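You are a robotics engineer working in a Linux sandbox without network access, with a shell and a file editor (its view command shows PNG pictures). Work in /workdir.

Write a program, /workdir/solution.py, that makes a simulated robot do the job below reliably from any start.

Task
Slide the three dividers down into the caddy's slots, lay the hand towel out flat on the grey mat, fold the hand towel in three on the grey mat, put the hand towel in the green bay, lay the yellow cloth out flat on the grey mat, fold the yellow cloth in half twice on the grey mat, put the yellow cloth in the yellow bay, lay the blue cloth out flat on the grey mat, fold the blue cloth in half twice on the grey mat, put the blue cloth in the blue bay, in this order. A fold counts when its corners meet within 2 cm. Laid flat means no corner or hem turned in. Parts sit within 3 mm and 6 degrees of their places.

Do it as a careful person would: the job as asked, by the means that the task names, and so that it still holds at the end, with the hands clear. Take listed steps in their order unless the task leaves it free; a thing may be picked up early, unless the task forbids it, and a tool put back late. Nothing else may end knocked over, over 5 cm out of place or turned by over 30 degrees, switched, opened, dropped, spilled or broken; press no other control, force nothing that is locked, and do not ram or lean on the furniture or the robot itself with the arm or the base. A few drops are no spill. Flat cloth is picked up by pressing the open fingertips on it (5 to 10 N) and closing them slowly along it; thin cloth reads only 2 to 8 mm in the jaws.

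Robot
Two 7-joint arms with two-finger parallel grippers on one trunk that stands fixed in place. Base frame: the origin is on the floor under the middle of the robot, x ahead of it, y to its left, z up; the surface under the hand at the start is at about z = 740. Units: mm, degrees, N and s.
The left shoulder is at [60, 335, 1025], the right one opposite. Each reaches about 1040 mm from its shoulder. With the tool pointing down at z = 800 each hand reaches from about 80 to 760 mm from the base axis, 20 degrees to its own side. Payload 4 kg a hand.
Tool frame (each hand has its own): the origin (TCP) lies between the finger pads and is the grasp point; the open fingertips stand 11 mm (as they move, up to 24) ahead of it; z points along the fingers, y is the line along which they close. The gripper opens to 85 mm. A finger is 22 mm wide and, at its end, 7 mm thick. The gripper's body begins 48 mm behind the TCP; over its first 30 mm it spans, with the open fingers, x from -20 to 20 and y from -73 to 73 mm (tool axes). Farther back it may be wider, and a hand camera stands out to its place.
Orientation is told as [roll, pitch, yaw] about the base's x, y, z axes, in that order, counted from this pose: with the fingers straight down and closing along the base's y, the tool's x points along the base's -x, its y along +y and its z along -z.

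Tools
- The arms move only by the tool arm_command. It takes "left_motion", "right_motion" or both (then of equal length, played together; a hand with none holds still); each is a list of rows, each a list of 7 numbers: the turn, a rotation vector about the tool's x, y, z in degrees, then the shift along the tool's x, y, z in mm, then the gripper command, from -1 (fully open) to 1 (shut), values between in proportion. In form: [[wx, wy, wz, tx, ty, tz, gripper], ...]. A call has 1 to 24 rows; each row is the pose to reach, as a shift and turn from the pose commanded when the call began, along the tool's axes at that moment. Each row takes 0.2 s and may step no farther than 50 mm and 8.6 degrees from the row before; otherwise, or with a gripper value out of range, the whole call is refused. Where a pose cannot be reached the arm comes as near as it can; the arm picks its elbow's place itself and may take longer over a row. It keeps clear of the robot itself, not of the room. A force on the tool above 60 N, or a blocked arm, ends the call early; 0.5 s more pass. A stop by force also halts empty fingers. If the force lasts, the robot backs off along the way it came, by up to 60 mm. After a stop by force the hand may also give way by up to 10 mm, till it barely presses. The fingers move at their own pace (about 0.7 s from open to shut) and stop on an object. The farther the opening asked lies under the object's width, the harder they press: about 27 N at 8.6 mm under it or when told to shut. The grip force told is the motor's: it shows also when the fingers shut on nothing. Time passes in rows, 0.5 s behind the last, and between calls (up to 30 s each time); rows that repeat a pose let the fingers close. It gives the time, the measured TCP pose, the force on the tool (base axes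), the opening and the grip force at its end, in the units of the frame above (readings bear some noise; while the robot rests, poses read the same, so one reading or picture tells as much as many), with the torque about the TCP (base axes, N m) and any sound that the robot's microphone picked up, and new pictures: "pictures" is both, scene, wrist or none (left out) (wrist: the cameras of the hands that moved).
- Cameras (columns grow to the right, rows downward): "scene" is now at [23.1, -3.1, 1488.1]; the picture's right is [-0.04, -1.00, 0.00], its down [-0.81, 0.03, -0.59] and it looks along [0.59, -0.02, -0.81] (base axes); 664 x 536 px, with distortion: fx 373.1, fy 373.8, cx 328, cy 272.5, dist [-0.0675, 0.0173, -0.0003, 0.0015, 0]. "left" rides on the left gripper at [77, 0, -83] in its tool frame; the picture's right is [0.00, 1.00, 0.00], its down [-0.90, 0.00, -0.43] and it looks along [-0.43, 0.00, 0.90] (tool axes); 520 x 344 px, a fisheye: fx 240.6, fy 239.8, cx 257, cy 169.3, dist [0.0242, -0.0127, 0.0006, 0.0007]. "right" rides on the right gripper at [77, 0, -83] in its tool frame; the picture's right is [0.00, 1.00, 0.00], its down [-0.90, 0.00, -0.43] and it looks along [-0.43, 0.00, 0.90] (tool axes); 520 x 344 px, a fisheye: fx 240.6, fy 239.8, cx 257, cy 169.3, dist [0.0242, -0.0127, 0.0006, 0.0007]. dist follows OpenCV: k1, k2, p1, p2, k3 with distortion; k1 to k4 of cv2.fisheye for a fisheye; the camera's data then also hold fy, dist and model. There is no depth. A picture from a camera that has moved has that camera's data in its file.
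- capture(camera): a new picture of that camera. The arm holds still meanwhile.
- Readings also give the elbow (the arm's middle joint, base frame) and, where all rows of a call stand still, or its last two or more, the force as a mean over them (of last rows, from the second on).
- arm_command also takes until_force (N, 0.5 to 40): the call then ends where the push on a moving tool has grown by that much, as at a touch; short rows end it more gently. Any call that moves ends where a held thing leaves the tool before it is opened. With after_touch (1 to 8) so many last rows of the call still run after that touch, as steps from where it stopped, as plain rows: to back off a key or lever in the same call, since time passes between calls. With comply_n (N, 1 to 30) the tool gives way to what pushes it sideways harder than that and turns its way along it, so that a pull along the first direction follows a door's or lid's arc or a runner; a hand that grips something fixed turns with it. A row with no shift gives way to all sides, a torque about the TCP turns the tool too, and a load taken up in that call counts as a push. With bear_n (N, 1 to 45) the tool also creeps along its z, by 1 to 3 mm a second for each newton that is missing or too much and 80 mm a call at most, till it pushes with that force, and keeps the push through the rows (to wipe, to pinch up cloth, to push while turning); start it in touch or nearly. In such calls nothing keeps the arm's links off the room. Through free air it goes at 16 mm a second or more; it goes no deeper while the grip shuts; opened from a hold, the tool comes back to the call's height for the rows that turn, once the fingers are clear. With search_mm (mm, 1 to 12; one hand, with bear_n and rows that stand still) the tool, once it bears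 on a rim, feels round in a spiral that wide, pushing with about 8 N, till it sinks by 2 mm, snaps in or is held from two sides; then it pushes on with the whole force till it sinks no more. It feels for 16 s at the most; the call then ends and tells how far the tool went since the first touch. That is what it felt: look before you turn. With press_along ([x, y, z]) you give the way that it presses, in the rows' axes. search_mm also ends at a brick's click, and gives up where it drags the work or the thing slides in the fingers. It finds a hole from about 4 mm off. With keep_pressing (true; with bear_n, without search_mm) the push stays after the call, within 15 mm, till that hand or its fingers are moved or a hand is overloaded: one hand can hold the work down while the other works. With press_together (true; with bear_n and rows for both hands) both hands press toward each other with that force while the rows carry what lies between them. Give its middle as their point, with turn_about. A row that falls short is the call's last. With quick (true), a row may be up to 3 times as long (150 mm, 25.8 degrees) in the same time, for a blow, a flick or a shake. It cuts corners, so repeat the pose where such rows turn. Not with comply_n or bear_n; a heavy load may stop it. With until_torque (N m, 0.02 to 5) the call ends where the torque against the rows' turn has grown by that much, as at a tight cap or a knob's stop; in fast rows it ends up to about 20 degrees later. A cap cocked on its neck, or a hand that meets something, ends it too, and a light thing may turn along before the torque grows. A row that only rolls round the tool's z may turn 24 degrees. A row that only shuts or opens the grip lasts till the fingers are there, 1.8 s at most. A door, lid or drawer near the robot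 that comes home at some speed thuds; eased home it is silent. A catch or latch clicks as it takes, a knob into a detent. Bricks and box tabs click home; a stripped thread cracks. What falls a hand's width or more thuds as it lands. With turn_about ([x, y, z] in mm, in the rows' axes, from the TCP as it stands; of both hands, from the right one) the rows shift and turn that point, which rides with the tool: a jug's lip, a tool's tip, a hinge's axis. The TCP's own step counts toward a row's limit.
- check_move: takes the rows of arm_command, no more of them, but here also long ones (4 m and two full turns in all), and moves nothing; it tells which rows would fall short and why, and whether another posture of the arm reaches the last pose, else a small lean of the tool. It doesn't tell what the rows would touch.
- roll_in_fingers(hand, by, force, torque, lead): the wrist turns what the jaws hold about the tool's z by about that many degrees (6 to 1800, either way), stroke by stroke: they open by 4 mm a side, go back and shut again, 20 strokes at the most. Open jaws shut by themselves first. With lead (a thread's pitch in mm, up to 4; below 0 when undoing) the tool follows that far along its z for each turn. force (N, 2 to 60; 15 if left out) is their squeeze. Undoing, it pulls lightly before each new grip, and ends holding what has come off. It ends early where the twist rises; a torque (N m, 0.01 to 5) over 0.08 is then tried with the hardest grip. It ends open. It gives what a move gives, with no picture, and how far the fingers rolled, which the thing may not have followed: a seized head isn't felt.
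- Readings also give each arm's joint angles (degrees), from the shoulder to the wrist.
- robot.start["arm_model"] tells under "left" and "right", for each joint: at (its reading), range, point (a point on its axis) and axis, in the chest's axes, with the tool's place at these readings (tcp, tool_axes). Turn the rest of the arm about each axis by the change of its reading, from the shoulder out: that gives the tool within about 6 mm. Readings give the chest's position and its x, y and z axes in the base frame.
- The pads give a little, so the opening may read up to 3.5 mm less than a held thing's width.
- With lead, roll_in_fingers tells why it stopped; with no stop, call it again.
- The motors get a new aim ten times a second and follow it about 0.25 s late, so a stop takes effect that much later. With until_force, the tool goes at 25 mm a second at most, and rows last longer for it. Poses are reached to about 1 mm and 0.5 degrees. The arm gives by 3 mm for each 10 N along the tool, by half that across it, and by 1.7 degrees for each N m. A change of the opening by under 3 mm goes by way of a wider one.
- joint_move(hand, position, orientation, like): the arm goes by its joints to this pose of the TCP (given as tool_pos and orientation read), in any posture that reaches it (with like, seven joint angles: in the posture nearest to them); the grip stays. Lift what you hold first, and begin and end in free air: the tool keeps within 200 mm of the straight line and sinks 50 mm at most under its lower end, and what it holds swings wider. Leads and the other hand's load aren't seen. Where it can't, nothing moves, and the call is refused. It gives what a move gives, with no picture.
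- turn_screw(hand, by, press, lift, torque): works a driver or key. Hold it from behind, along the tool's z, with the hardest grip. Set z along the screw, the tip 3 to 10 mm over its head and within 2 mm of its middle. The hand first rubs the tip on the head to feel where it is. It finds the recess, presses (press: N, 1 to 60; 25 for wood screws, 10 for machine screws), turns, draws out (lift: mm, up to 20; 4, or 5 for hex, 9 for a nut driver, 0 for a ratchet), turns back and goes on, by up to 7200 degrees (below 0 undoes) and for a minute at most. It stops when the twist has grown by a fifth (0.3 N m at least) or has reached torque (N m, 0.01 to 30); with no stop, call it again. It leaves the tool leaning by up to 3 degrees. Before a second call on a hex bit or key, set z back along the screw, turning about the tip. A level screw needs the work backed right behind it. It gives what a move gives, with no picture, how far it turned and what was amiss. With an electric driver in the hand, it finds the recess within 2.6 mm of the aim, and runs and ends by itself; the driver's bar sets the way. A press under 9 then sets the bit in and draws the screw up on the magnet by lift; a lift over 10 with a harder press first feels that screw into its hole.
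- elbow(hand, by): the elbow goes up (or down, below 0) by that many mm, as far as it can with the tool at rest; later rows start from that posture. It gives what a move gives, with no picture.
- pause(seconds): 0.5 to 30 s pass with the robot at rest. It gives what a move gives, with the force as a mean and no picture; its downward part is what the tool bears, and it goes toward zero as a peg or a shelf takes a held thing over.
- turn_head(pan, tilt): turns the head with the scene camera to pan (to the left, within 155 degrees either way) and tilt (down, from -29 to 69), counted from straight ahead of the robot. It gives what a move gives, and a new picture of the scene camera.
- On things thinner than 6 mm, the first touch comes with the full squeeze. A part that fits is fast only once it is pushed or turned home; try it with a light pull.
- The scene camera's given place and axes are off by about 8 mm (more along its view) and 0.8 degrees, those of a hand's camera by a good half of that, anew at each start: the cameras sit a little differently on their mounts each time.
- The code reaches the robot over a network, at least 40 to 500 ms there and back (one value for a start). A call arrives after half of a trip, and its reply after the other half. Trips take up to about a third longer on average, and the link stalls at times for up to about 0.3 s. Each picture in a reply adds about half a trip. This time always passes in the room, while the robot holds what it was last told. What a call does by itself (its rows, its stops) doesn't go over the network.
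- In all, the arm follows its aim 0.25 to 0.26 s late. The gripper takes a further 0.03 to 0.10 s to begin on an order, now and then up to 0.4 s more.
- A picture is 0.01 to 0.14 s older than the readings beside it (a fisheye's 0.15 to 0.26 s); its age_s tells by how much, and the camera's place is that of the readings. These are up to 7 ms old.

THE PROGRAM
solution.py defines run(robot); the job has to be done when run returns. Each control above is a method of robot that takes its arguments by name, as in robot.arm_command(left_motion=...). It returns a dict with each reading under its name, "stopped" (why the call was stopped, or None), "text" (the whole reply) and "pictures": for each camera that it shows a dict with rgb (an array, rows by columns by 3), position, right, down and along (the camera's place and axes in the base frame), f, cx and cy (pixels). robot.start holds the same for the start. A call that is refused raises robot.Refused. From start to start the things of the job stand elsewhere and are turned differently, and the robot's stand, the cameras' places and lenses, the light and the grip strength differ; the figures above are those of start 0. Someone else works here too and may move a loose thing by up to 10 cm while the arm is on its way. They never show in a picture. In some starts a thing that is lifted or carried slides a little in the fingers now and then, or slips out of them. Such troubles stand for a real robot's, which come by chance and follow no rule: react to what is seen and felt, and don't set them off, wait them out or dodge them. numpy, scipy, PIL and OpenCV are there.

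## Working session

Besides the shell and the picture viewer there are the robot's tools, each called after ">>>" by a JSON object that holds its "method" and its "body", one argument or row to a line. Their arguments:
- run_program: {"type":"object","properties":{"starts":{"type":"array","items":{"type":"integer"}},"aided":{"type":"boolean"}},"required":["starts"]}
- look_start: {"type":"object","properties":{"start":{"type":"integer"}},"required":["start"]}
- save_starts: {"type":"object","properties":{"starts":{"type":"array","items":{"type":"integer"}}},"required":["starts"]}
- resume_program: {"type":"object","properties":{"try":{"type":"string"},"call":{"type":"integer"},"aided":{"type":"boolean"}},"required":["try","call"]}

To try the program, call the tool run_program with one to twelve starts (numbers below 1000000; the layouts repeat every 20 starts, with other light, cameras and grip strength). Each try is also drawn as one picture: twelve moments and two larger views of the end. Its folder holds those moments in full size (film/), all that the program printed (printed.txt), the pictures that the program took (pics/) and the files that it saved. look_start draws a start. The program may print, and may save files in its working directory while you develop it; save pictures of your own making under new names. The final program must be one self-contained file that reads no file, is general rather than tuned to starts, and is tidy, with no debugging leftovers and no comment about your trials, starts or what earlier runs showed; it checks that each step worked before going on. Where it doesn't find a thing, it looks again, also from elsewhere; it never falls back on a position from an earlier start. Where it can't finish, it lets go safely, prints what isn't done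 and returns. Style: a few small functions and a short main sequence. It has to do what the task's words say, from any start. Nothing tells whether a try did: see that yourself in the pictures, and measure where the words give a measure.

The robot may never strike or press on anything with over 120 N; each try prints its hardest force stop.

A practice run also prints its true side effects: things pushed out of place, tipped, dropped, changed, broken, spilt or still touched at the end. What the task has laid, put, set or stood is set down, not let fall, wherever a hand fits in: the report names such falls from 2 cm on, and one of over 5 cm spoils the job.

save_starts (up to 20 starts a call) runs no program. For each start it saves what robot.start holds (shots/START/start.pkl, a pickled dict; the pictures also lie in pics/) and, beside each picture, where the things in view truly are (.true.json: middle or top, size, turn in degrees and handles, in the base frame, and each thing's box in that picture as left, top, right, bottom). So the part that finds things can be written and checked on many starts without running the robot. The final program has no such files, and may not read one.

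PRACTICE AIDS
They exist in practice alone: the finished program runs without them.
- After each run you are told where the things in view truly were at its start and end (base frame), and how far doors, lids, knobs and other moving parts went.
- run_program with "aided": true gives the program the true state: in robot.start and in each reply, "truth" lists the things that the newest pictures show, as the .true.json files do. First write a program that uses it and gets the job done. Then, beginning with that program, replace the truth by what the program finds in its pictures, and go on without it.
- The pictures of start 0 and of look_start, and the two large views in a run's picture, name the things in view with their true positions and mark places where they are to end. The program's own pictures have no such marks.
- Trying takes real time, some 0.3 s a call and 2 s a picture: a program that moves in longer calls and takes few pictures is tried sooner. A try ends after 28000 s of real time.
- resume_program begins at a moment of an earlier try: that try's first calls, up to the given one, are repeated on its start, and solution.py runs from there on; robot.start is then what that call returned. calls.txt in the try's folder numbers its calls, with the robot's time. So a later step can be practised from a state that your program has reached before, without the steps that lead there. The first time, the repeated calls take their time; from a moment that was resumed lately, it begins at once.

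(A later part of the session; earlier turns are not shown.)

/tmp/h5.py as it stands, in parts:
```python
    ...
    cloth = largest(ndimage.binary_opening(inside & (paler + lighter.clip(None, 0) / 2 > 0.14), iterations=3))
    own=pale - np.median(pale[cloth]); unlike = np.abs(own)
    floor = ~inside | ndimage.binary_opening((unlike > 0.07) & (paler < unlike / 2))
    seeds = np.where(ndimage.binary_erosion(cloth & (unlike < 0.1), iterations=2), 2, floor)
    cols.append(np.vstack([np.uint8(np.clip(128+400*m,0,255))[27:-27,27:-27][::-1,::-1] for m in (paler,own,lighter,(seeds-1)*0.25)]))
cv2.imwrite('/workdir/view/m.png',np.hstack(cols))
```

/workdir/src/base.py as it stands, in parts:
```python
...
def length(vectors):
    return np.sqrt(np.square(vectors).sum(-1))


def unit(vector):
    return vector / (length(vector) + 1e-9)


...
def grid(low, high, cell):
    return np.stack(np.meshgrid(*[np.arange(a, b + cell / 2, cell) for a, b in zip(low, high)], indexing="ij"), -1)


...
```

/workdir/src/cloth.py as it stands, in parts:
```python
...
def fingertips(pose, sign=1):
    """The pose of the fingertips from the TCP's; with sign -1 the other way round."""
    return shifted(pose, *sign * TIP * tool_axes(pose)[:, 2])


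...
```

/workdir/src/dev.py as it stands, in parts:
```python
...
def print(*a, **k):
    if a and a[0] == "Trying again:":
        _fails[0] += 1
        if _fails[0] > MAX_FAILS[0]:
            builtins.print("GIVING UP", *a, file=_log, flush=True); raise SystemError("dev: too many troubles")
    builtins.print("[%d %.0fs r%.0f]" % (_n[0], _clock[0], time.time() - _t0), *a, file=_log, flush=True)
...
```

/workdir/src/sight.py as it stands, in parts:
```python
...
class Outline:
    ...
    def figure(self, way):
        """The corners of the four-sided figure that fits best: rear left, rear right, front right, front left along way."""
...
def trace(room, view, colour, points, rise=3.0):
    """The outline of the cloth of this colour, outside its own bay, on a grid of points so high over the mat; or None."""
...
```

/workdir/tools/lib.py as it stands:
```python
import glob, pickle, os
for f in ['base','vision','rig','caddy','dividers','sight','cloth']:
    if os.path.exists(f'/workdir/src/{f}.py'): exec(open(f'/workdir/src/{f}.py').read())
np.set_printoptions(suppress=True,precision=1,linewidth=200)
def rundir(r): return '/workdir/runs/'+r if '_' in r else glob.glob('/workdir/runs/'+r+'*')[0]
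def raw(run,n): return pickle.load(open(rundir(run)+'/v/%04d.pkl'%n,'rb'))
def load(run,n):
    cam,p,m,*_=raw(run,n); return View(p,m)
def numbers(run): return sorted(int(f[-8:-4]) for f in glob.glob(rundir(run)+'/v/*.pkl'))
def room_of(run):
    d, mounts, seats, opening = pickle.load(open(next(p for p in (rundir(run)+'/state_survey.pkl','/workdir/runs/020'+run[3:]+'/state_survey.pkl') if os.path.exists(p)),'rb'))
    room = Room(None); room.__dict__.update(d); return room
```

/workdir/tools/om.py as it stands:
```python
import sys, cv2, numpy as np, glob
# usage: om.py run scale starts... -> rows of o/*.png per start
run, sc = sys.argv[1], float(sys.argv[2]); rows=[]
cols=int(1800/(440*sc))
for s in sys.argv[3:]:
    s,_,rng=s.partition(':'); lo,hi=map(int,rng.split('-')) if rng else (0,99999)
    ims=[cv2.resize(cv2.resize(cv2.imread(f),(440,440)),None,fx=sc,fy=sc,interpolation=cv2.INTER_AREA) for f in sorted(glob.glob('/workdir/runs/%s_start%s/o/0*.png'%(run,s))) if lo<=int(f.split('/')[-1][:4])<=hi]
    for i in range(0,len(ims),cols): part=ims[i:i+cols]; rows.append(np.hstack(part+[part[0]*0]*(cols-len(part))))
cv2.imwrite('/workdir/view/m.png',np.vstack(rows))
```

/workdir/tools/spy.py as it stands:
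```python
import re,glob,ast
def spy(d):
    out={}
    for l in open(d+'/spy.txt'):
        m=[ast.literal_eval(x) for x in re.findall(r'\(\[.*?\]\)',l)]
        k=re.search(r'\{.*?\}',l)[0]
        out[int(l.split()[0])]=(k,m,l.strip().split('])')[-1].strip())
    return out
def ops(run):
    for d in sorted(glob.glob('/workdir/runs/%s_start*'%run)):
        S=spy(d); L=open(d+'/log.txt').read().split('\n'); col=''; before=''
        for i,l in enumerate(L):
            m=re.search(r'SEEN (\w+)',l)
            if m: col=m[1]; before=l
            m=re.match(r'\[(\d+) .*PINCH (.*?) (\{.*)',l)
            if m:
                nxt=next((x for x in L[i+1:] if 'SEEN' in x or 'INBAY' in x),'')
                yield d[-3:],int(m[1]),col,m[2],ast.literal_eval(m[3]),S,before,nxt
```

```bash
cd /workdir && grep -n -i "variant\|VAR\|force" exp/e10.py exp/e11.py exp/e8.py exp/e7.py exp/e6.py exp/e5.py | cut -c1-260; cat exp/e11.py | sed -n 1,200p | cut -c1-220 | tail -50; grep -h "CLASH\|ROUTE\|Trying" runs/023_start605/log.txt | sed -n 1,12p | cut -c1-220; grep -n "out of reach" -B4 runs/023_start606/log.txt | head -12 | cut -c1-200
```

```text
exp/e10.py:27:    force, pose = np.array(rig.last[hand + "_contact_force"]), rig.pose(hand)
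exp/e10.py:28:    return np.array([force, rig.last[hand + "_wrist_torque"] - np.cross(0.021 * tool_axes(pose)[:, 2], force)])
exp/e10.py:30:    force, torque = load(rig, hand) - free
exp/e10.py:31:    return 1000 * torque @ np.cross([*heading(outward), 0], (0, 0, 1)) / max(force[2], 4)
exp/e10.py:33:VARIANTS = {"P": (2, 44, 2.0, False), "B": (2, 44, 2.0, True), "L": (2, 56, 2.0, True), "M": (1, 44, 2.5, True), "D": (0, 58, 2.5, True)}
exp/e10.py:34:def stack_pinch(room, aims, jaw, outward, level, force=10):
exp/e10.py:45:    def note(name): print("COP", name, cop(), {h[0]: (round(abs(rig.pose(h)[3]), 1), round(rig.pose(h)[4]), round(rig.force(h)[2], 1), rig.width(h), round(fingertips(rig.pose(h))[2] - room.mat, 1)) for h in aims})
exp/e10.py:46:    rig.move({hand: shifted(pose, dz=1) for hand, pose in poses.items()}, 25, until_force=5)
exp/e10.py:47:    rig.grip(aims, jaw, rows=3, bear_n=force); note("pressed")
exp/e10.py:57:        rig.command(rows, bear_n=force); note("levelled")
exp/e10.py:61:    rig.grip(aims, 24, int((jaw - 24) / 4.5), follow, bear_n=force); note("half")
exp/e10.py:65:        if not rig.grip(aims, 0, max(int(max(rig.opening[hand] for hand in aims) / 4.5), 1), follow, bear_n=force):
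exp/e10.py:77:    name = name or bandit(list(VARIANTS), "stack.txt"); TAG[0] = "S " + name; SHOTS.clear()
exp/e10.py:78:    count, hem, thickness, level = VARIANTS[name]
exp/e10.py:94:    shoot(room, [*aims, "scene"], "d"); print("HANGING", [room.rig.width(h) for h in aims], [room.rig.force(h) for h in aims])
exp/e10.py:95:    lay(room, steps[-5:], 25, 34, until_force=10)
exp/e11.py:28:    force, pose = np.array(rig.last[hand + "_contact_force"]), rig.pose(hand)
exp/e11.py:29:    return np.array([force, rig.last[hand + "_wrist_torque"] - np.cross(0.021 * tool_axes(pose)[:, 2], force)])
exp/e11.py:31:    force, torque = load(rig, hand) - free
exp/e11.py:32:    return 1000 * torque @ np.cross([*heading(outward), 0], (0, 0, 1)) / max(force[2], 4)
exp/e11.py:45:#            kind, hem or inset, from the closed end, jaw, force
exp/e11.py:46:VARIANTS = {"T": ("top", 17, 0.5, 50, 12), "U": ("top", 32, 0.5, 58, 16), "S": ("hem", 31, 0.5, 39, 10), "N": ("hem", 42, 0.3, 50, 10)}
exp/e11.py:52:    name = name or bandit(list(VARIANTS), "stack.txt"); TAG[0] = "S " + name; SHOTS.clear(); rig = room.rig
exp/e11.py:53:    kind, hem, share, jaw, force = VARIANTS[name]
exp/e11.py:65:    try: pinch(room, aims, jaw, force, 21 * (kind == "hem"))
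exp/e11.py:69:    shoot(room, [*aims, "scene"], "d"); print("HANGING", [room.rig.width(h) for h in aims], [room.rig.force(h) for h in aims])
exp/e11.py:71:        lay(room, steps[-5:], 25, 34, until_force=10)
exp/e11.py:74:        rig.move({hand: shifted(rig.pose(hand), dz=-18) for hand in aims}, 25, until_force=4)
exp/e11.py:83:def press(room, aims, jaw, force):
exp/e11.py:84:    _press(room, aims, jaw, force)
exp/e11.py:88:        rig.grip(["right"], jaw - 15, rows=3, bear_n=force)
exp/e11.py:91:        rig.command({hand: rig.rows(hand, [rig.pose(hand)] * 3) for hand in aims}, bear_n=force)
exp/e8.py:55:    rig.move({hand: shifted(rig.pose(hand), dz=-8) for hand in HANDS}, 25, until_force=4)
exp/e8.py:66:    carry(room, course(abreast(aims, hang), keys[-1:], 0), 25, until_force=2)
exp/e8.py:171:    lay(room, steps[-5:], 25, 34, until_force=10)
exp/e7.py:12:# ---- spreading: release variants, chosen by a bandit that all starts share
exp/e7.py:54:    carry(room, course(abreast(aims, hang), keys[-1:], 0), 25, until_force=2)
exp/e7.py:97:def spine_move(room, outline, spine, target, way, floor, hem, step, force, steepest, release):
exp/e7.py:107:    shift(room, pinches, route, 130, [HANDS[::-1] if spine else HANDS], force, steepest, **release)
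exp/e7.py:108:def ends_move(room, outline, target, along, floor, hem, step, force, steepest, release):
exp/e7.py:116:    shift(room, ends, route, 120, [("right", "left")], force, steepest, **release)
exp/e6.py:28:        shift(room, [a._replace(point=(a.point + b.point) / 2)], lambda aims: course(aims, [(*centre(aims), k * hang, 0, 0) for k in (0.6, 1.2)] + keys, 0), 115, force=20)
exp/e5.py:38:def shut_on(room, aims, poses, jaw, force):
exp/e5.py:42:    rig.move({hand: shifted(pose, dz=1 + low) for hand, pose in poses.items()}, 25, until_force=5)
exp/e5.py:43:    rig.grip(poses, jaw, rows=3, bear_n=force)
exp/e5.py:48:        if not rig.grip(poses, 0, rows, {hand: way * rig.opening[hand] / 2 for hand, way in inward.items()}, bear_n=force):
exp/e5.py:55:def pinch(room, aims, jaw=None, force=10):
exp/e5.py:59:    shut_on(room, aims, poses, jaw, force)
exp/e5.py:83:def fold_by_middle(room, outline, way, jaw, kind="two", force=10):
exp/e5.py:95:    print("MIDDLE", kind, jaw, force)
exp/e5.py:96:    draw(outline, "M %s j%d f%d l%d" % (kind, jaw, force, STYLE["lean"]), aims.values())
exp/e5.py:99:        pinch(room, {first: aims[first]}, jaw, force)
exp/e5.py:104:        shut_on(room, {second: aims[second]}, {second: pose}, jaw, force)
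exp/e5.py:106:        pinch(room, aims, jaw, force)
        rig.grip(aims, 0, rows=2, bear_n=8)
        rig.grip(aims, jaw + 2, 11, bear_n=8)
        shoot(room, aims, "g")
        rig.move({hand: shifted(rig.pose(hand), dz=95) for hand in aims}, 120)
    return box(target, 0, 135, 135)
BEFORE = [None]
_press = press
def press(room, aims, jaw, force):
    _press(room, aims, jaw, force)
    if TAG[0] == "F2":
        rig = room.rig
        rig.move({"left": shifted(rig.pose("left"), dz=11)}, 60)
        rig.grip(["right"], jaw - 15, rows=3, bear_n=force)
        shoot(room, ["left"], "x")
        rig.move({"left": shifted(rig.pose("left"), dz=-9)}, 40, jaw - 6)
        rig.command({hand: rig.rows(hand, [rig.pose(hand)] * 3) for hand in aims}, bear_n=force)
def tagged(name, tag):
    f = globals()[name]
    def g(room, colour, outline, *a, **k):
        if TAG[0] == "-" or tag == "fetch":
            TAG[0] = tag(colour, outline) if callable(tag) else tag
            if tag == "R s": draw(outline, "R")
        return f(room, colour, outline, *a, **k)
    globals()[name] = g
tagged("fold_in_half", "F1"); tagged("fold_again", "F2"); tagged("fetch", "fetch"); tagged("smooth_corner", "R s")
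tagged("spread", lambda c, o: "sp A" if o.area / SIZES[c].prod() > 0.86 and o.misfit() < 30 else "spread")
_pinch2 = pinch
def pinch(room, aims, *a, **k):
    _pinch2(room, aims, *a, **k)
    if TAG[0] == "F2": shoot(room, aims, "f"); print("F2SHOT")
def dev(robot):
    room = load_state(robot, "/workdir/runs/020_start%d/state_survey.pkl" % START)
    room.park(*HANDS); room.chance = np.random.default_rng(START)
    colour = "blue" if START % 2 else "yellow"
    due, rim, tried = 0, None, []
    room.blocked[:] = False
    try:
        for _ in range(200):
            try:
                put_down(room, colour)
                outline = find_cloth(room, colour, rim)
                rough = due >= 2 and np.abs(outline.sides() - 124).max() < 17 and outline.misfit() < 17 and outline.seams() < 0.06 and tried.count(stow) < 4
                step, due = (stow, 3) if rough else next_step(colour, outline, due, tried, 5)
                tried = [step] if step is spread else tried + [step]
                rim, room.setbacks = step(room, colour, outline), 0
            except Trouble as trouble:
                rim, room.setbacks = None, min(room.setbacks + 1, 4)
                print("Trying again:", trouble)
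    except TimeUp:
        print("time up")
[184 505s r942] CLASH -3 {'right': ([463.0, 228.0, 770.0, 4.0, -10.0, 118.0], [424.0, 149.0, 1060.0, 0.0, -13.0, 105.0]), 'left': ([424.0, 375.0, 776.0, 4.0, 4.0, 100.0], [388.0, 288.0, 1061.0, 2.0, 4.0, 105.0])}
[186 510s r954] CLASH -3 {'right': ([427.0, 142.0, 1061.0, 0.0, -11.0, 105.0], [522.0, 136.0, 774.0, -44.0, -12.0, 180.0]), 'left': ([386.0, 296.0, 1061.0, 2.0, 3.0, 105.0], [370.0, 136.0, 774.0, -45.0, 5.0, 180.0])}
[201 547s r1016] CLASH -3 {'left': ([441.0, 322.0, 1061.0, -0.0, -0.0, -109.0], [549.0, 131.0, 775.0, -45.0, 0.0, -180.0]), 'right': ([370.0, 118.0, 1061.0, -0.0, 0.0, -109.0], [341.0, 131.0, 774.0, -45.0, 0.0, -180.0])}
[227 626s r1120] CLASH 0 {'left': ([400.0, 231.0, 775.0, 0.0, -12.0, -84.0], [443.0, 217.0, 778.0, -29.0, -14.0, -83.0]), 'right': ([407.0, 144.0, 768.0, 0.0, -12.0, 96.0], [455.0, 123.0, 778.0, 29.0, -14.0, 97.0])}
[277 757s r1314] CLASH -4 {'right': ([459.0, 194.0, 771.0, 4.0, -9.0, 101.0], [426.0, 149.0, 1060.0, -0.0, -12.0, 106.0]), 'left': ([417.0, 341.0, 774.0, 4.0, 2.0, 101.0], [386.0, 288.0, 1061.0, 3.0, 4.0, 106.0])}
[279 761s r1325] CLASH -1 {'right': ([428.0, 142.0, 1060.0, 0.0, -11.0, 107.0], [522.0, 136.0, 774.0, -45.0, -12.0, 180.0]), 'left': ([384.0, 295.0, 1061.0, 3.0, 4.0, 106.0], [369.0, 136.0, 775.0, -44.0, 7.0, 180.0])}
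[294 804s r1385] CLASH -2 {'left': ([400.0, 312.0, 1061.0, 0.0, 2.0, 93.0], [357.0, 135.0, 774.0, -45.0, 1.0, 180.0]), 'right': ([411.0, 127.0, 1061.0, 0.0, -5.0, 94.0], [533.0, 136.0, 774.0, -45.0, -2.0, 180.0])}
[325 881s r1543] CLASH -4 {'right': ([333.0, 158.0, 773.0, -4.0, 8.0, -174.0], [335.0, 150.0, 1060.0, 0.0, 10.0, -135.0]), 'left': ([538.0, 183.0, 774.0, 4.0, 7.0, 6.0], [475.0, 290.0, 1060.0, -0.0, 10.0, 45.0])}
[327 886s r1557] CLASH -3 {'right': ([329.0, 145.0, 1061.0, 0.0, 8.0, -135.0], [543.0, 129.0, 772.0, 52.0, -8.0, 0.0]), 'left': ([481.0, 295.0, 1059.0, 0.0, 8.0, 45.0], [340.0, 133.0, 775.0, -39.0, 15.0, 180.0])}
[342 927s r1622] CLASH -4 {'left': ([400.0, 312.0, 1060.0, -0.0, -3.0, -88.0], [532.0, 136.0, 774.0, -45.0, -3.0, -180.0]), 'right': ([408.0, 132.0, 1060.0, 0.0, 1.0, -88.0], [359.0, 135.0, 774.0, -45.0, 1.0, -180.0])}
[360 978s r1689] CLASH -4 {'left': ([383.0, 323.0, 1061.0, 2.0, -0.0, 102.0], [343.0, 131.0, 774.0, -45.0, 0.0, 180.0]), 'right': ([426.0, 118.0, 1061.0, -0.0, -0.0, 102.0], [547.0, 131.0, 774.0, -45.0, 0.0, 180.0])}
[401 1096s r1865] CLASH -5 {'right': ([393.0, 148.0, 1060.0, 0.0, 8.0, -99.0], [376.0, 135.0, 774.0, -46.0, 7.0, -180.0]), 'left': ([417.0, 294.0, 1060.0, 0.0, -13.0, -99.0], [517.0, 136.0, 774.0, -42.0, -18.0, -180.0])}
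```

```bash
cd /workdir && grep -h "arms would meet" -B2 runs/023_start6*/log.txt | cut -c1-230 | head -40; python3 tools/seq.py 023 606 608 612; grep -h "Trying again" runs/023_start6*/log.txt | sed 's/.*again: //' | sort | uniq -c | sort -rn
```

```text
[691 1886s r3194] PINCH fetch {'right': ([519.0, -211.0, 0.0, 180.0], 8.2)}
[691 1886s r3194] CLASH 32 {'right': ([519.0, -211.0, 789.0, -0.0, -0.0, -180.0], [405.0, 326.0, 778.0, 30.0, 0.0, 180.0])}
[691 1886s r3194] Trying again: the arms would meet
--
[709 1925s r3274] PINCH fetch {'right': ([552.0, -252.0, 0.0, 180.0], 5.5)}
[709 1925s r3274] CLASH 31 {'right': ([553.0, -251.0, 788.0, -0.0, 0.0, -180.0], [405.0, 326.0, 778.0, 30.0, 0.0, 180.0])}
[709 1925s r3274] Trying again: the arms would meet
--
[727 1957s r3336] PINCH fetch {'right': ([533.0, -205.0, 0.0, 180.0], 8.8)}
[727 1957s r3336] CLASH 31 {'right': ([533.0, -205.0, 788.0, 0.0, 0.0, -180.0], [405.0, 326.0, 778.0, 30.0, 0.0, 180.0])}
[727 1957s r3336] Trying again: the arms would meet
--
[745 1992s r3406] PINCH fetch {'right': ([546.0, -170.0, 0.0, 180.0], 6.4)}
[745 1992s r3406] CLASH 30 {'right': ([546.0, -170.0, 790.0, -0.0, 0.0, -180.0], [405.0, 326.0, 778.0, 30.0, 0.0, 180.0])}
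[745 1992s r3406] Trying again: the arms would meet
--
[763 2030s r3487] PINCH fetch {'right': ([543.0, -181.0, 0.0, 180.0], 7.0)}
[763 2030s r3488] CLASH 31 {'right': ([543.0, -182.0, 792.0, -0.0, 0.0, 180.0], [405.0, 326.0, 778.0, 30.0, 0.0, 180.0])}
[763 2030s r3488] Trying again: the arms would meet
--
[814 2154s r3762] PINCH spread {'right': ([408.0, 87.0, -4.0, -38.0], 11.0)}
[814 2154s r3762] CLASH 31 {'right': ([410.0, 88.0, 776.0, -4.0, 0.0, -38.0], [405.0, 326.0, 778.0, 30.0, 0.0, -180.0])}
[814 2154s r3762] Trying again: the arms would meet
606 DIV@210 
   green@224 40:58:85:80:64:93<A>100/5<F3>34[111 254 109 261/6]<SR>NOTSTOWED@536<fetch>44:64:101/3<F3>34[114 250 114 259/4]<SR>STOWED@753 
   yellow@764 25.34.42:71:82:99/6<F1>50[121 245 121 242/3]<F2>26[126 122 121 122/6]<SR>NOTSTOWED@1057<fetch>47:88<A>98/15<s>98/16<A>99/8<F1>50[122 246 121 243/4]<F2>26[128 122 120 124/5]<SR>NOTSTOWED@1354 !yellow_cloth_i NOTSTOWED@1371 !yellow_cloth_i NOTSTOWED@1388 !yellow_cloth_i NOTSTOWED@1404 !yellow_cloth_i NOTSTOWED@1421 !yellow_cloth_i NOTSTOWED@1438 !yellow_cloth_i NOTSTOWED@1455 !yellow_cloth_i NOTSTOWED@1472 !yellow_cloth_i NOTSTOWED@1490 !yellow_cloth_i NOTSTOWED@1506<fetch>43.42:86:!cloth_is_not_i 76:!cloth_is_not_i 72:96/7<F1>50[122 243 120 244/8]<F2>26[116 132 124 126/8].!cloth_is_not_i 25.36:!something_hard 36:!something_hard 36:30:36:68:83:88<A>96/6<A>96/10<A>90<A>94/10<A>96/10<F1>51[120 250 127 244/5].42.52.36:46:92<A>77:76:94/10<A>96/16<s>97/13<F1>50[123 252 122 239/6]<F2>26[122 122 123 126/5]<SR>!not_all_layers NOTSTOWED@2730 26.!cloth_is_not_i 31.29.48:46:53 :
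608 DIV@220 
   green@232 41:56:97/6<A>101/4<F3>34[119 248 108 264/8]<SR>STOWED@436 
   yellow@446 24.33:58:!arms_are_in_ea 59:89<A>85:!cloth_is_not_i 76:98/4<F1>50[121 244 121 244/4]<F2>26[127 122 121 129/6]<SR>!not_all_layers NOTSTOWED@785 27:34:36.52:66:98/15<s>96/15<A>99/4<F1>50[122 244 121 248/5]<F2>28[132 135 126 123/18].26.36.!cloth_is_not_i 20.29.34.37.40.61:!cloth_is_not_i 42.43:68:99/11<F1>50[125 251 120 240/12]<F2>27[129 126 122 128/15].30.38:56:98/5<F1>49[121 246 120 236/5].36:47.45:39.42:41:49.44:80:96/14<s>97/13<A>90<A>99/8<F1>51[125 248 120 247/9]<F2>25[126 124 116 123/13].52:!cloth_is_not_i 39:73:61.32:41:57:56:78.35:38:91<A>93<A>94/16<s>95/13<A>96/16<s>97/15<A>
612 !divider_is_not DIV@350 
   green@364 40:56:100/5<F3>35[114 256 112 262/8]<SR>STOWED@560 
   yellow@571 25.50:51:97/9<s>97/6<F1>50[121 245 121 244/4]<F2>25[120 122 122 125/2]<SR>STOWED@836 
   blue@847 21.39:27.34:62:99/7<F1>50[122 246 122 242/3]<F2>26[124 122 121 123/4]<SR>NOTSTOWED@1148<fetch>80:98/5<F1>50[122 245 122 243/4]<F2>27[122 126 126 128/11].32.31.!cloth_is_not_i 31:29:49:!arms_are_in_ea 48:!arms_are_in_ea 48:68:86:!cloth_is_not_i 76:!cloth_is_not_i 69:98/12<s>98/6<F1>50[122 242 122 249/6].!cloth_is_not_i 24.32:39.63:66:97/6<F1>50[119 254 125 236/6].43:!something_hard 45:94/10<s>98/8<F1>50[120 248 123 244/3]<F2>27[130 128 126 122/13].!cloth_is_not_i 26.34.43:65:95/9<F1>51[122 248 122 245/6]<F2>26[114 133 123 128/15].!cloth_is_not_i 27.!cloth_is_not_i 28.!cloth_is_not_i 22.30.35:57.33:38:37:92<A>90<A>
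     38 the cloth is not in the fingers
     11 no divider is to be seen
      9 the yellow cloth is not to be seen
      6 the arms would meet
      5 not all layers are in the fingers
      4 the divider is not in the fingers
      3 the arms are in each other's way
      3 something hard lies between the fingers
      1 the cloth lies awkwardly
```

```bash
cd /workdir && python3 tools/om.py 023 0.4 608:326-620 608:730-900 612:500-640 612:860-1130; python3 -c "
import cv2; print(cv2.imread('/workdir/view/m.png').shape)"
```

```text
(1408, 1760, 3)
```

View /workdir/view/m.png

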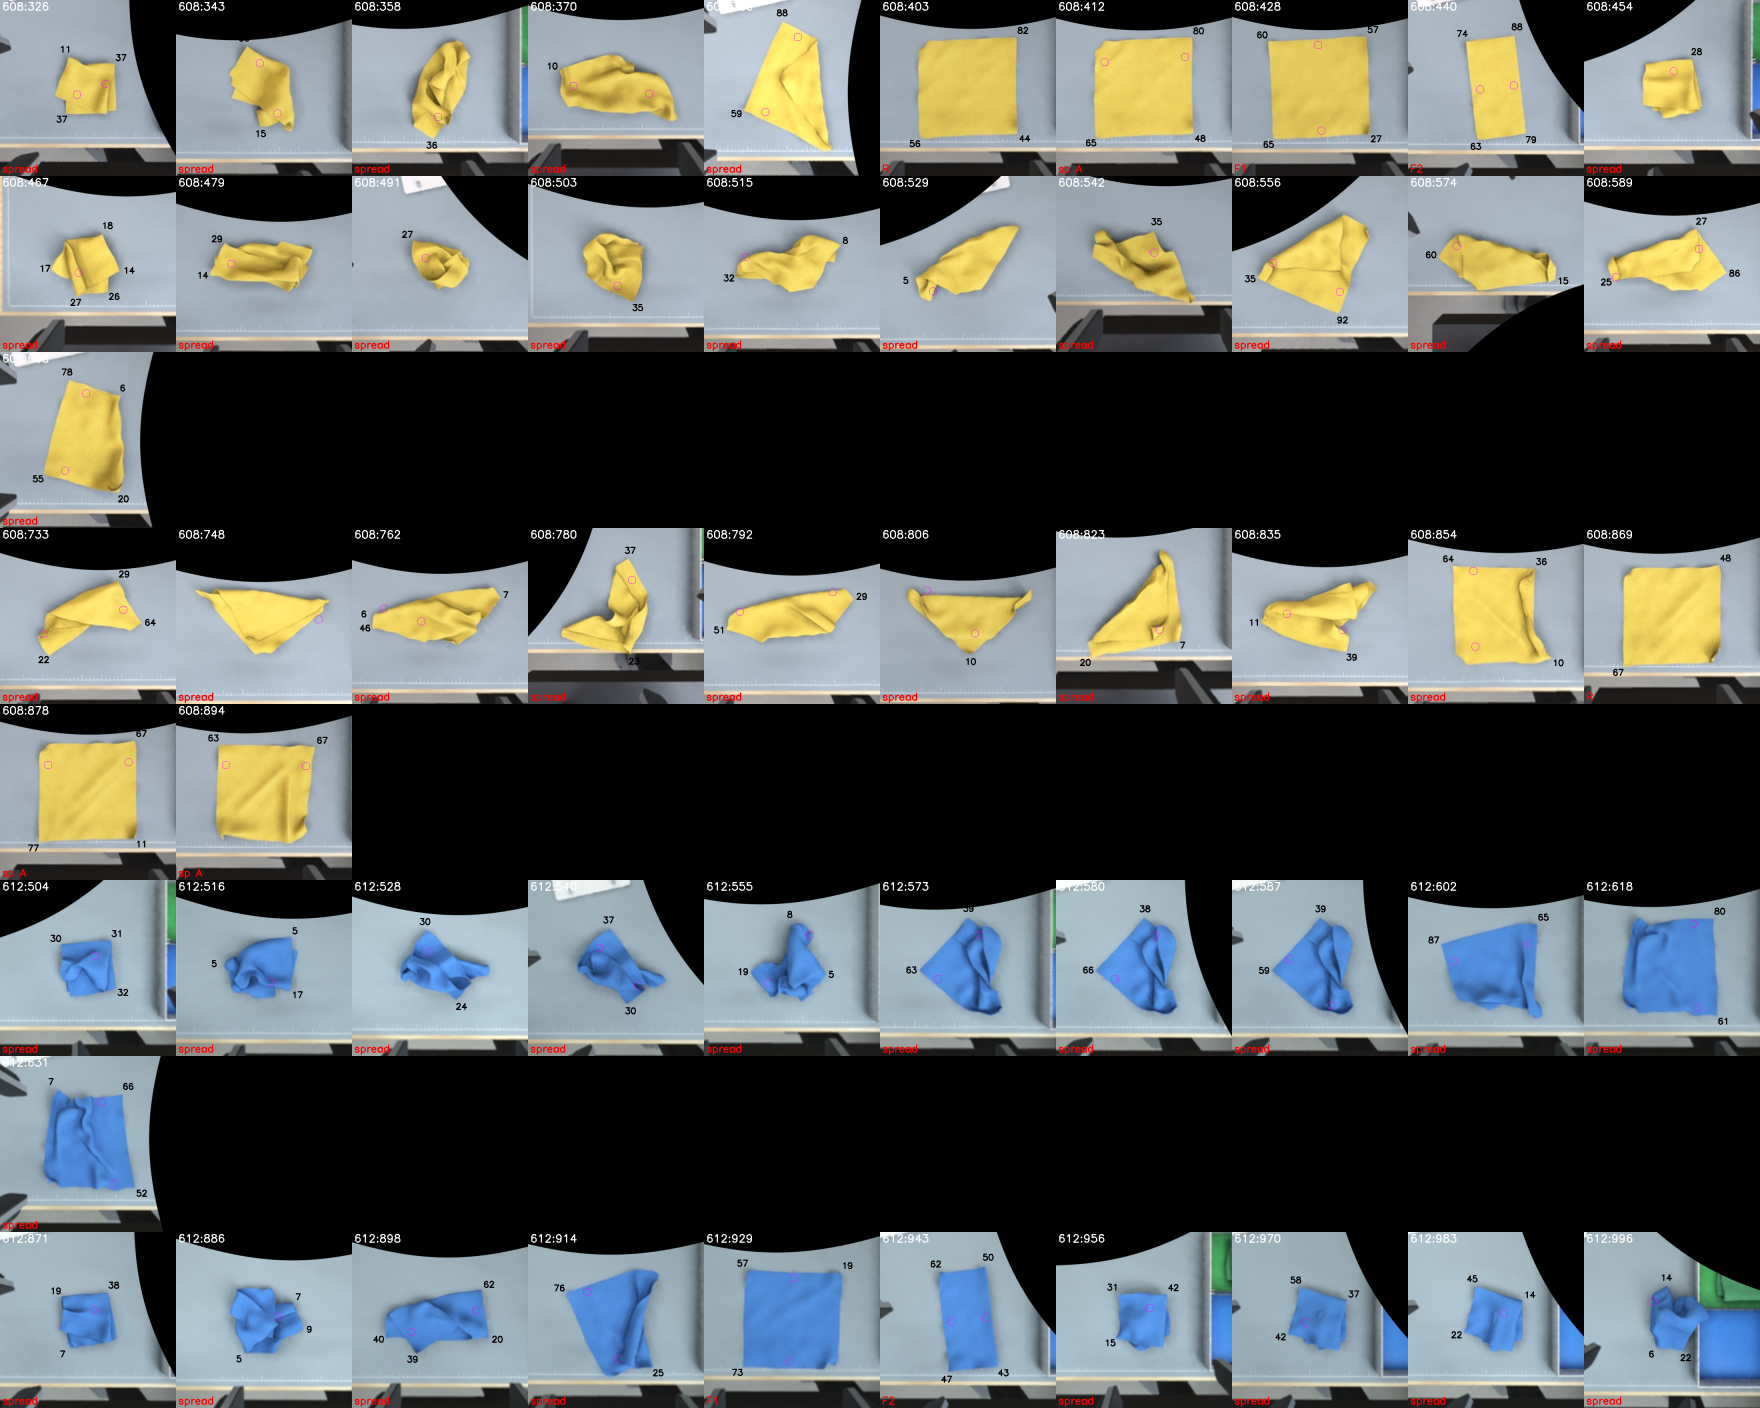

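```bash
cd /workdir && cat > /tmp/h9.py <<'EOF'
import re,glob,numpy as np,ast
from collections import defaultdict
def events(d):
    E=[]
    for l in open(d+'/log.txt'):
        m=re.match(r'\[(\d+) (\d+)s r\d+\] SEEN (\w+) after (.*?) \[(.*?)\] misfit ([\d.]+) share ([\d.]+) at \[(.*?)\]',l)
        if m: E.append(dict(n=int(m[1]),t=int(m[2]),col=m[3],after=m[4],mis=float(m[6]),sh=float(m[7]),at=np.array(m[8].split(),float),p=None,tr=None,d=d[-12:]))
        m=re.match(r'\[(\d+) .*PINCH (.*?) (\{.*)',l)
        if m and E and not E[-1]['p']: E[-1]['p']=(m[2],ast.literal_eval(m[3]))
        if 'Trying again' in l and E: E[-1]['tr']=l.split('again: ')[1][4:20]
    return E
if __name__=='__main__':
  R=defaultdict(list)
  for d in sorted(glob.glob('/workdir/runs/02[0-3]_start*')):
    E=events(d)
    for i,e in enumerate(E):
        if e['p'] and e['p'][0]=='spread' and e['after'][:1] in 'FS' and e['sh']<0.56:
            k=next((j-i for j in range(i+1,len(E)) if E[j]['sh']>0.93),None)
            P=list(e['p'][1].values()); off=np.mean([p[0][:2] for p in P],0)-e['at']
            kind='two' if len(P)==2 else 'top' if P[0][0][2]==0 else 'edge'
            st='towel' if e['col']=='green' else 'half' if e['sh']>0.42 else 'quarter'
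            q=('F' if off[0]>0 else 'R')+('l' if off[1]>0 else 'r')
            R[st,kind,q if kind!='two' else ''].append('%s(w%.0f%s>%d)'%(k,P[0][1],'!' if e['tr'] else '',100*E[i+1]['sh'] if i+1<len(E) else 0))
  for k in sorted(R): print(k,' '.join(R[k]))
EOF
python3 /tmp/h9.py
```

```text
('half', 'edge', 'Fl') 6(w2!>32) 12(w1!>22)
('half', 'edge', 'Fr') 8(w0!>48) 4(w0!>45) 7(w1!>37) 10(w0!>48)
('half', 'edge', 'Rl') 4(w0!>49) 6(w2!>20) 4(w1!>25) 7(w1!>25)
('half', 'edge', 'Rr') None(w0!>46) 5(w0!>48)
('half', 'top', 'Fl') 6(w1!>26) 8(w2>41) 4(w2!>33)
('half', 'top', 'Fr') 11(w3>41) 6(w1!>24) 3(w2>43)
('half', 'top', 'Rl') None(w0!>47) None(w0!>0) None(w0!>47) 11(w0!>46)
('half', 'top', 'Rr') 9(w1!>28) 10(w2>36)
('half', 'two', '') 3(w5>53)
('quarter', 'edge', 'Fl') 5(w0!>27) 3(w4>30) 6(w3>30) 4(w4>23) 7(w54!>21) 6(w5>39) None(w3>0) 4(w6>39) 4(w3>35) 8(w4>31) 3(w6>37) 7(w6>37) 3(w6>29) 5(w2>30) 3(w3>32) 6(w3>35) 5(w4>28) 3(w5>33) 15(w4>35) 4(w4>28) 7(w4>30) 5(w3>29) 3(w14>57)
('quarter', 'edge', 'Fr') None(w3>0) 18(w14>28) 5(w2>30) 6(w0!>26) None(w6>0) 4(w5>25) 4(w4>33) None(w4>26) 7(w4>37) 20(w4>35) None(w4>25) 6(w4>25) 12(w8>26) 4(w4>29)
('quarter', 'edge', 'Rl') 4(w3>49)
('quarter', 'edge', 'Rr') 5(w1!>20) 19(w7>26) 5(w3>44) None(w4>37) 4(w4>28) 6(w3>24) None(w3>25) None(w3>0)
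('quarter', 'top', 'Fl') 7(w3>42) 8(w7>39) 3(w2>45) 4(w2>32) 4(w2>31) 3(w2!>50) 4(w2>39) 3(w2>35) 6(w8>46) 2(w3>34) 8(w5>34) 5(w0!>25) 3(w2>43) 7(w7>37) 9(w2>36) 14(w3>51)
('quarter', 'top', 'Fr') 18(w2>40) 5(w1!>28) None(w2>0) 9(w2>34) 4(w0!>24) 5(w2>47) 4(w1>33) None(w2>50) None(w0!>0) 4(w3>29) 9(w2!>30) 8(w0!>25) None(w1!>33) None(w2>38) 10(w0!>24) None(w4>0) 12(w4>32) 5(w0!>25) None(w0!>27) 7(w0!>25) 3(w0!>25) 3(w2>46)
('quarter', 'top', 'Rl') 7(w5>38) 4(w2>47) 5(w2>41) 6(w3>67)
('quarter', 'top', 'Rr') 5(w9>24) None(w3>46) 7(w3>36) 10(w4>32) 10(w3>47) 7(w2>40) 11(w0!>24)
('quarter', 'two', '') 7(w3>48) 8(w3>37) 4(w4>30) 5(w6>29) 2(w8>35) 3(w14>74) 8(w3!>25) 4(w4>48) None(w15>0) 9(w5>41) None(w4!>0) None(w2>79) 6(w3>25) None(w2>30) 5(w3>48) 3(w6>32) 6(w0!>23) 4(w13>28) 7(w5>29)
('towel', 'edge', 'Rr') 18(w7>42) 5(w3!>22) 6(w3>31) 4(w4!>24)
('towel', 'top', 'Fl') 4(w7>39)
('towel', 'top', 'Rl') 3(w7>47)
('towel', 'top', 'Rr') None(w5!>25) 20(w8>38) 3(w7>47)
('towel', 'two', '') 5(w9>57) 2(w5>55) 2(w5>56) 3(w6>43) 6(w5>54) 2(w5>54) 4(w4>55) 2(w4>57) 2(w5>57) 2(w6>53) 3(w6>54) 3(w5>56) 2(w4>57) 6(w4>57) 5(w7>56) 2(w5>56) 7(w6>54) 4(w4>43) 7(w4>57) 2(w6>55) 2(w7>55) 3(w6>55) 3(w5>57)
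```

```bash
cd /workdir && cat > /tmp/i1.py <<'EOF'
__name__='x'
exec(open('/workdir/tools/lib.py').read()); exec(open('/tmp/h9.py').read()); exec(open('/workdir/tools/spy.py').read())
rows=[]
for d in sorted(glob.glob('/workdir/runs/02[23]_start*')):
    E=events(d); S=spy(d); run=d.split('/')[-1]; room=room_of(run)
    for i in range(1,len(E)-1):
        e,b=E[i],E[i-1]
        if b['p'] and len(b['p'][1])==2 and not b['tr'] and b['p'][0][:2]=='sp' and 0.8<e['sh']<0.95 and e['p'] and len(e['p'][1])==2 and e['mis']<30:
            ks=[k for k in range(b['n'],e['n']) if k in S and len(S[k][1])==2 and 20<S[k][1][0][3]<40 and S[k][1][0][0][2]<800]
            if not ks: continue
            lg=np.mean([fingertips(np.array(m[0]+m[1]))[:2] for m in S[ks[-1]][1]],0)
            o=trace(room,load(run,e['n']),e['col'],grid(e['at']-220,e['at']+220,2.0)); f=o.figure(90); mids=(f+np.roll(f,-1,0))/2
            h=length(mids-lg).argmin(); dist=(mids[h]-lg)@unit(mids[h]-o.middle)
            pick=length(mids-np.mean([p[0][:2] for p in e['p'][1].values()],0)).argmin()
            rows.append((e['col']=='green',['same','adj','opp','adj'][(pick-h)%4],round(dist),'%d>%d/%d>%d%s'%(100*b['sh'],100*e['sh'],e['mis'],100*E[i+1]['sh'],'!' if e['tr'] else ''),'d%d w%d'%(length(mids[h]-mids[h-2]),length(mids[h-1]-mids[h-3]))))
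from itertools import groupby
for k,g in groupby(sorted(rows),lambda r:r[:2]): print(k,'; '.join('%d %s %s'%r[2:] for r in g))
EOF
python3 /tmp/i1.py
```

```text
(False, 'adj') 22 72>93/9>95 d232 w235; 23 90>88/9>70 d226 w229; 27 41>85/13>76! d228 w218; 27 82>81/13>76 d203 w235; 28 88>90/21>74 d223 w239; 29 57>82/11>93 d213 w228; 29 81>90/5>96 d219 w241; 32 91>92/20>94 d234 w235; 35 77>85/11>90 d221 w228; 35 82>93/10>94 d235 w233; 36 57>87/9>97 d231 w222; 37 57>91/11>95 d230 w234; 37 73>87/5>96 d216 w238; 38 59>85/9>96 d229 w218; 39 67>91/15>84 d224 w237; 39 68>90/12>82 d232 w229; 39 80>82/14>78 d205 w234; 40 44>80/22>89 d211 w237; 40 54>86/18>76 d224 w228; 40 71>93/25>98 d237 w237; 41 52>89/12>40! d222 w237; 41 85>90/11>93 d228 w231; 41 90>93/10>96 d233 w237; 41 93>94/26>99 d240 w235; 42 46>93/14>94 d235 w232; 42 47>88/20>98 d235 w223; 42 76>88/20>74 d228 w231; 42 80>89/25>82 d235 w231; 42 92>92/19>90 d234 w234; 43 71>82/13>99 d235 w206; 43 83>82/16>88 d239 w204; 44 59>89/10>97 d222 w236; 44 78>83/11>82 d208 w236; 44 79>81/17>81 d240 w200; 45 93>92/20>92 d237 w233; 47 75>93/9>95 d233 w237; 48 79>93/10>92 d231 w236; 49 45>92/9>77 d235 w230; 49 48>92/7>99 d231 w234; 49 51>86/24>74 d224 w230; 49 58>88/3>85 d219 w236; 49 81>80/15>82 d233 w205; 50 70>92/9>98 d228 w236; 51 81>81/14>80 d203 w235; 53 54>87/11>99 d217 w233; 53 96>89/13>99 d226 w231; 56 37>92/12>90 d232 w232; 57 93>94/16>96 d236 w237; 60 37>91/13>92 d230 w233
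(False, 'opp') 3 46>80/6>67! d198 w238; 6 90>80/6>96 d199 w238; 24 76>85/17>95 d211 w238; 25 43>80/17>95 d201 w235; 25 73>81/6>90 d200 w238; 30 61>80/24>90 d207 w232; 32 90>82/15>81 d214 w228; 38 67>83/13>88 d207 w235; 42 88>85/25>76! d223 w228; 43 36>80/11>98 d203 w233; 43 65>83/11>96 d224 w221; 46 36>80/14>96 d224 w211; 47 60>80/14>98 d195 w238; 51 64>84/8>96 d211 w235
(False, 'same') 25 95>90/12>93 d227 w233; 29 80>90/6>88 d221 w240; 30 97>90/4>98 d219 w241; 32 35>91/15>73 d225 w238; 32 77>86/16>98 d229 w229; 32 83>88/16>95 d222 w236; 36 89>89/11>96 d226 w230; 42 64>89/9>96 d221 w236; 42 68>85/13>76! d221 w227; 42 82>88/16>90 d222 w235; 43 32>89/12>89 d226 w230; 43 72>88/10>73 d216 w239; 46 93>90/11>97 d222 w238; 48 92>90/14>80 d223 w238
(True, 'adj') 12 57>85/12>80 d298 w240; 18 64>93/19>100 d321 w243; 37 55>85/3>86 d244 w292; 37 69>82/17>100 d246 w281; 37 86>80/8>80 d280 w241; 41 80>80/7>89 d247 w274; 43 78>83/29>99 d234 w299; 58 56>86/18>100 d241 w300
(True, 'opp') 35 85>80/26>64 d224 w302
(True, 'same') 12 56>84/7>87 d291 w241; 26 57>84/10>86 d295 w240; 29 89>93/10>96 d326 w242; 30 84>87/7>90 d301 w243; 32 67>90/7>89 d309 w244; 32 84>82/9>79 d279 w247; 35 84>84/6>82 d286 w246; 35 85>85/5>84 d290 w245; 37 85>84/5>84 d289 w245; 38 88>88/6>90 d301 w244; 39 79>80/13>78 d271 w248; 40 85>85/4>85 d294 w244; 40 87>85/6>85 d292 w245; 40 89>88/6>88 d301 w245; 40 90>89/7>88 d304 w246; 42 80>89/5>93 d307 w243; 43 85>86/5>87 d295 w244; 43 86>87/6>88 d299 w244; 43 87>88/7>88 d302 w244; 44 88>88/6>87 d300 w246; 45 84>86/11>80 d300 w240; 45 88>87/7>87 d299 w245; 47 87>87/5>85 d298 w245; 53 87>90/7>97 d309 w244
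```

```bash
cd /workdir && sed -e "s/if key not in (.*): continue/if key not in ('606:564','606:586','606:686','607:864','608:322','610:368','616:413'): continue/" -e 's/own=pale - np.median(pale\[cloth\])/print(key,np.percentile(paler[inside],(10,50,80)).round(2).tolist(),np.percentile(lighter[inside],(10,50,80)).round(2).tolist()); own=pale - np.median(pale[100:150,100:150])/' -e 's/,(seeds-1)\*0.25)/)/' /tmp/h5.py > /tmp/i2.py; python3 /tmp/i2.py
```

```text
606:564 [-0.06, 0.09, 0.19] [-0.34, -0.14, -0.07]
606:586 [-0.05, 0.09, 0.19] [-0.33, -0.14, -0.07]
606:686 [-0.02, 0.1, 0.21] [-0.33, -0.13, -0.03]
607:864 [-0.02, -0.0, 0.01] [-0.02, -0.01, -0.0]
608:322 [-0.01, 0.01, 0.02] [-0.05, -0.04, -0.0]
610:368 [-0.03, -0.01, 0.0] [-0.01, 0.01, 0.02]
616:413 [-0.02, 0.0, 0.01] [-0.01, 0.01, 0.02]
```

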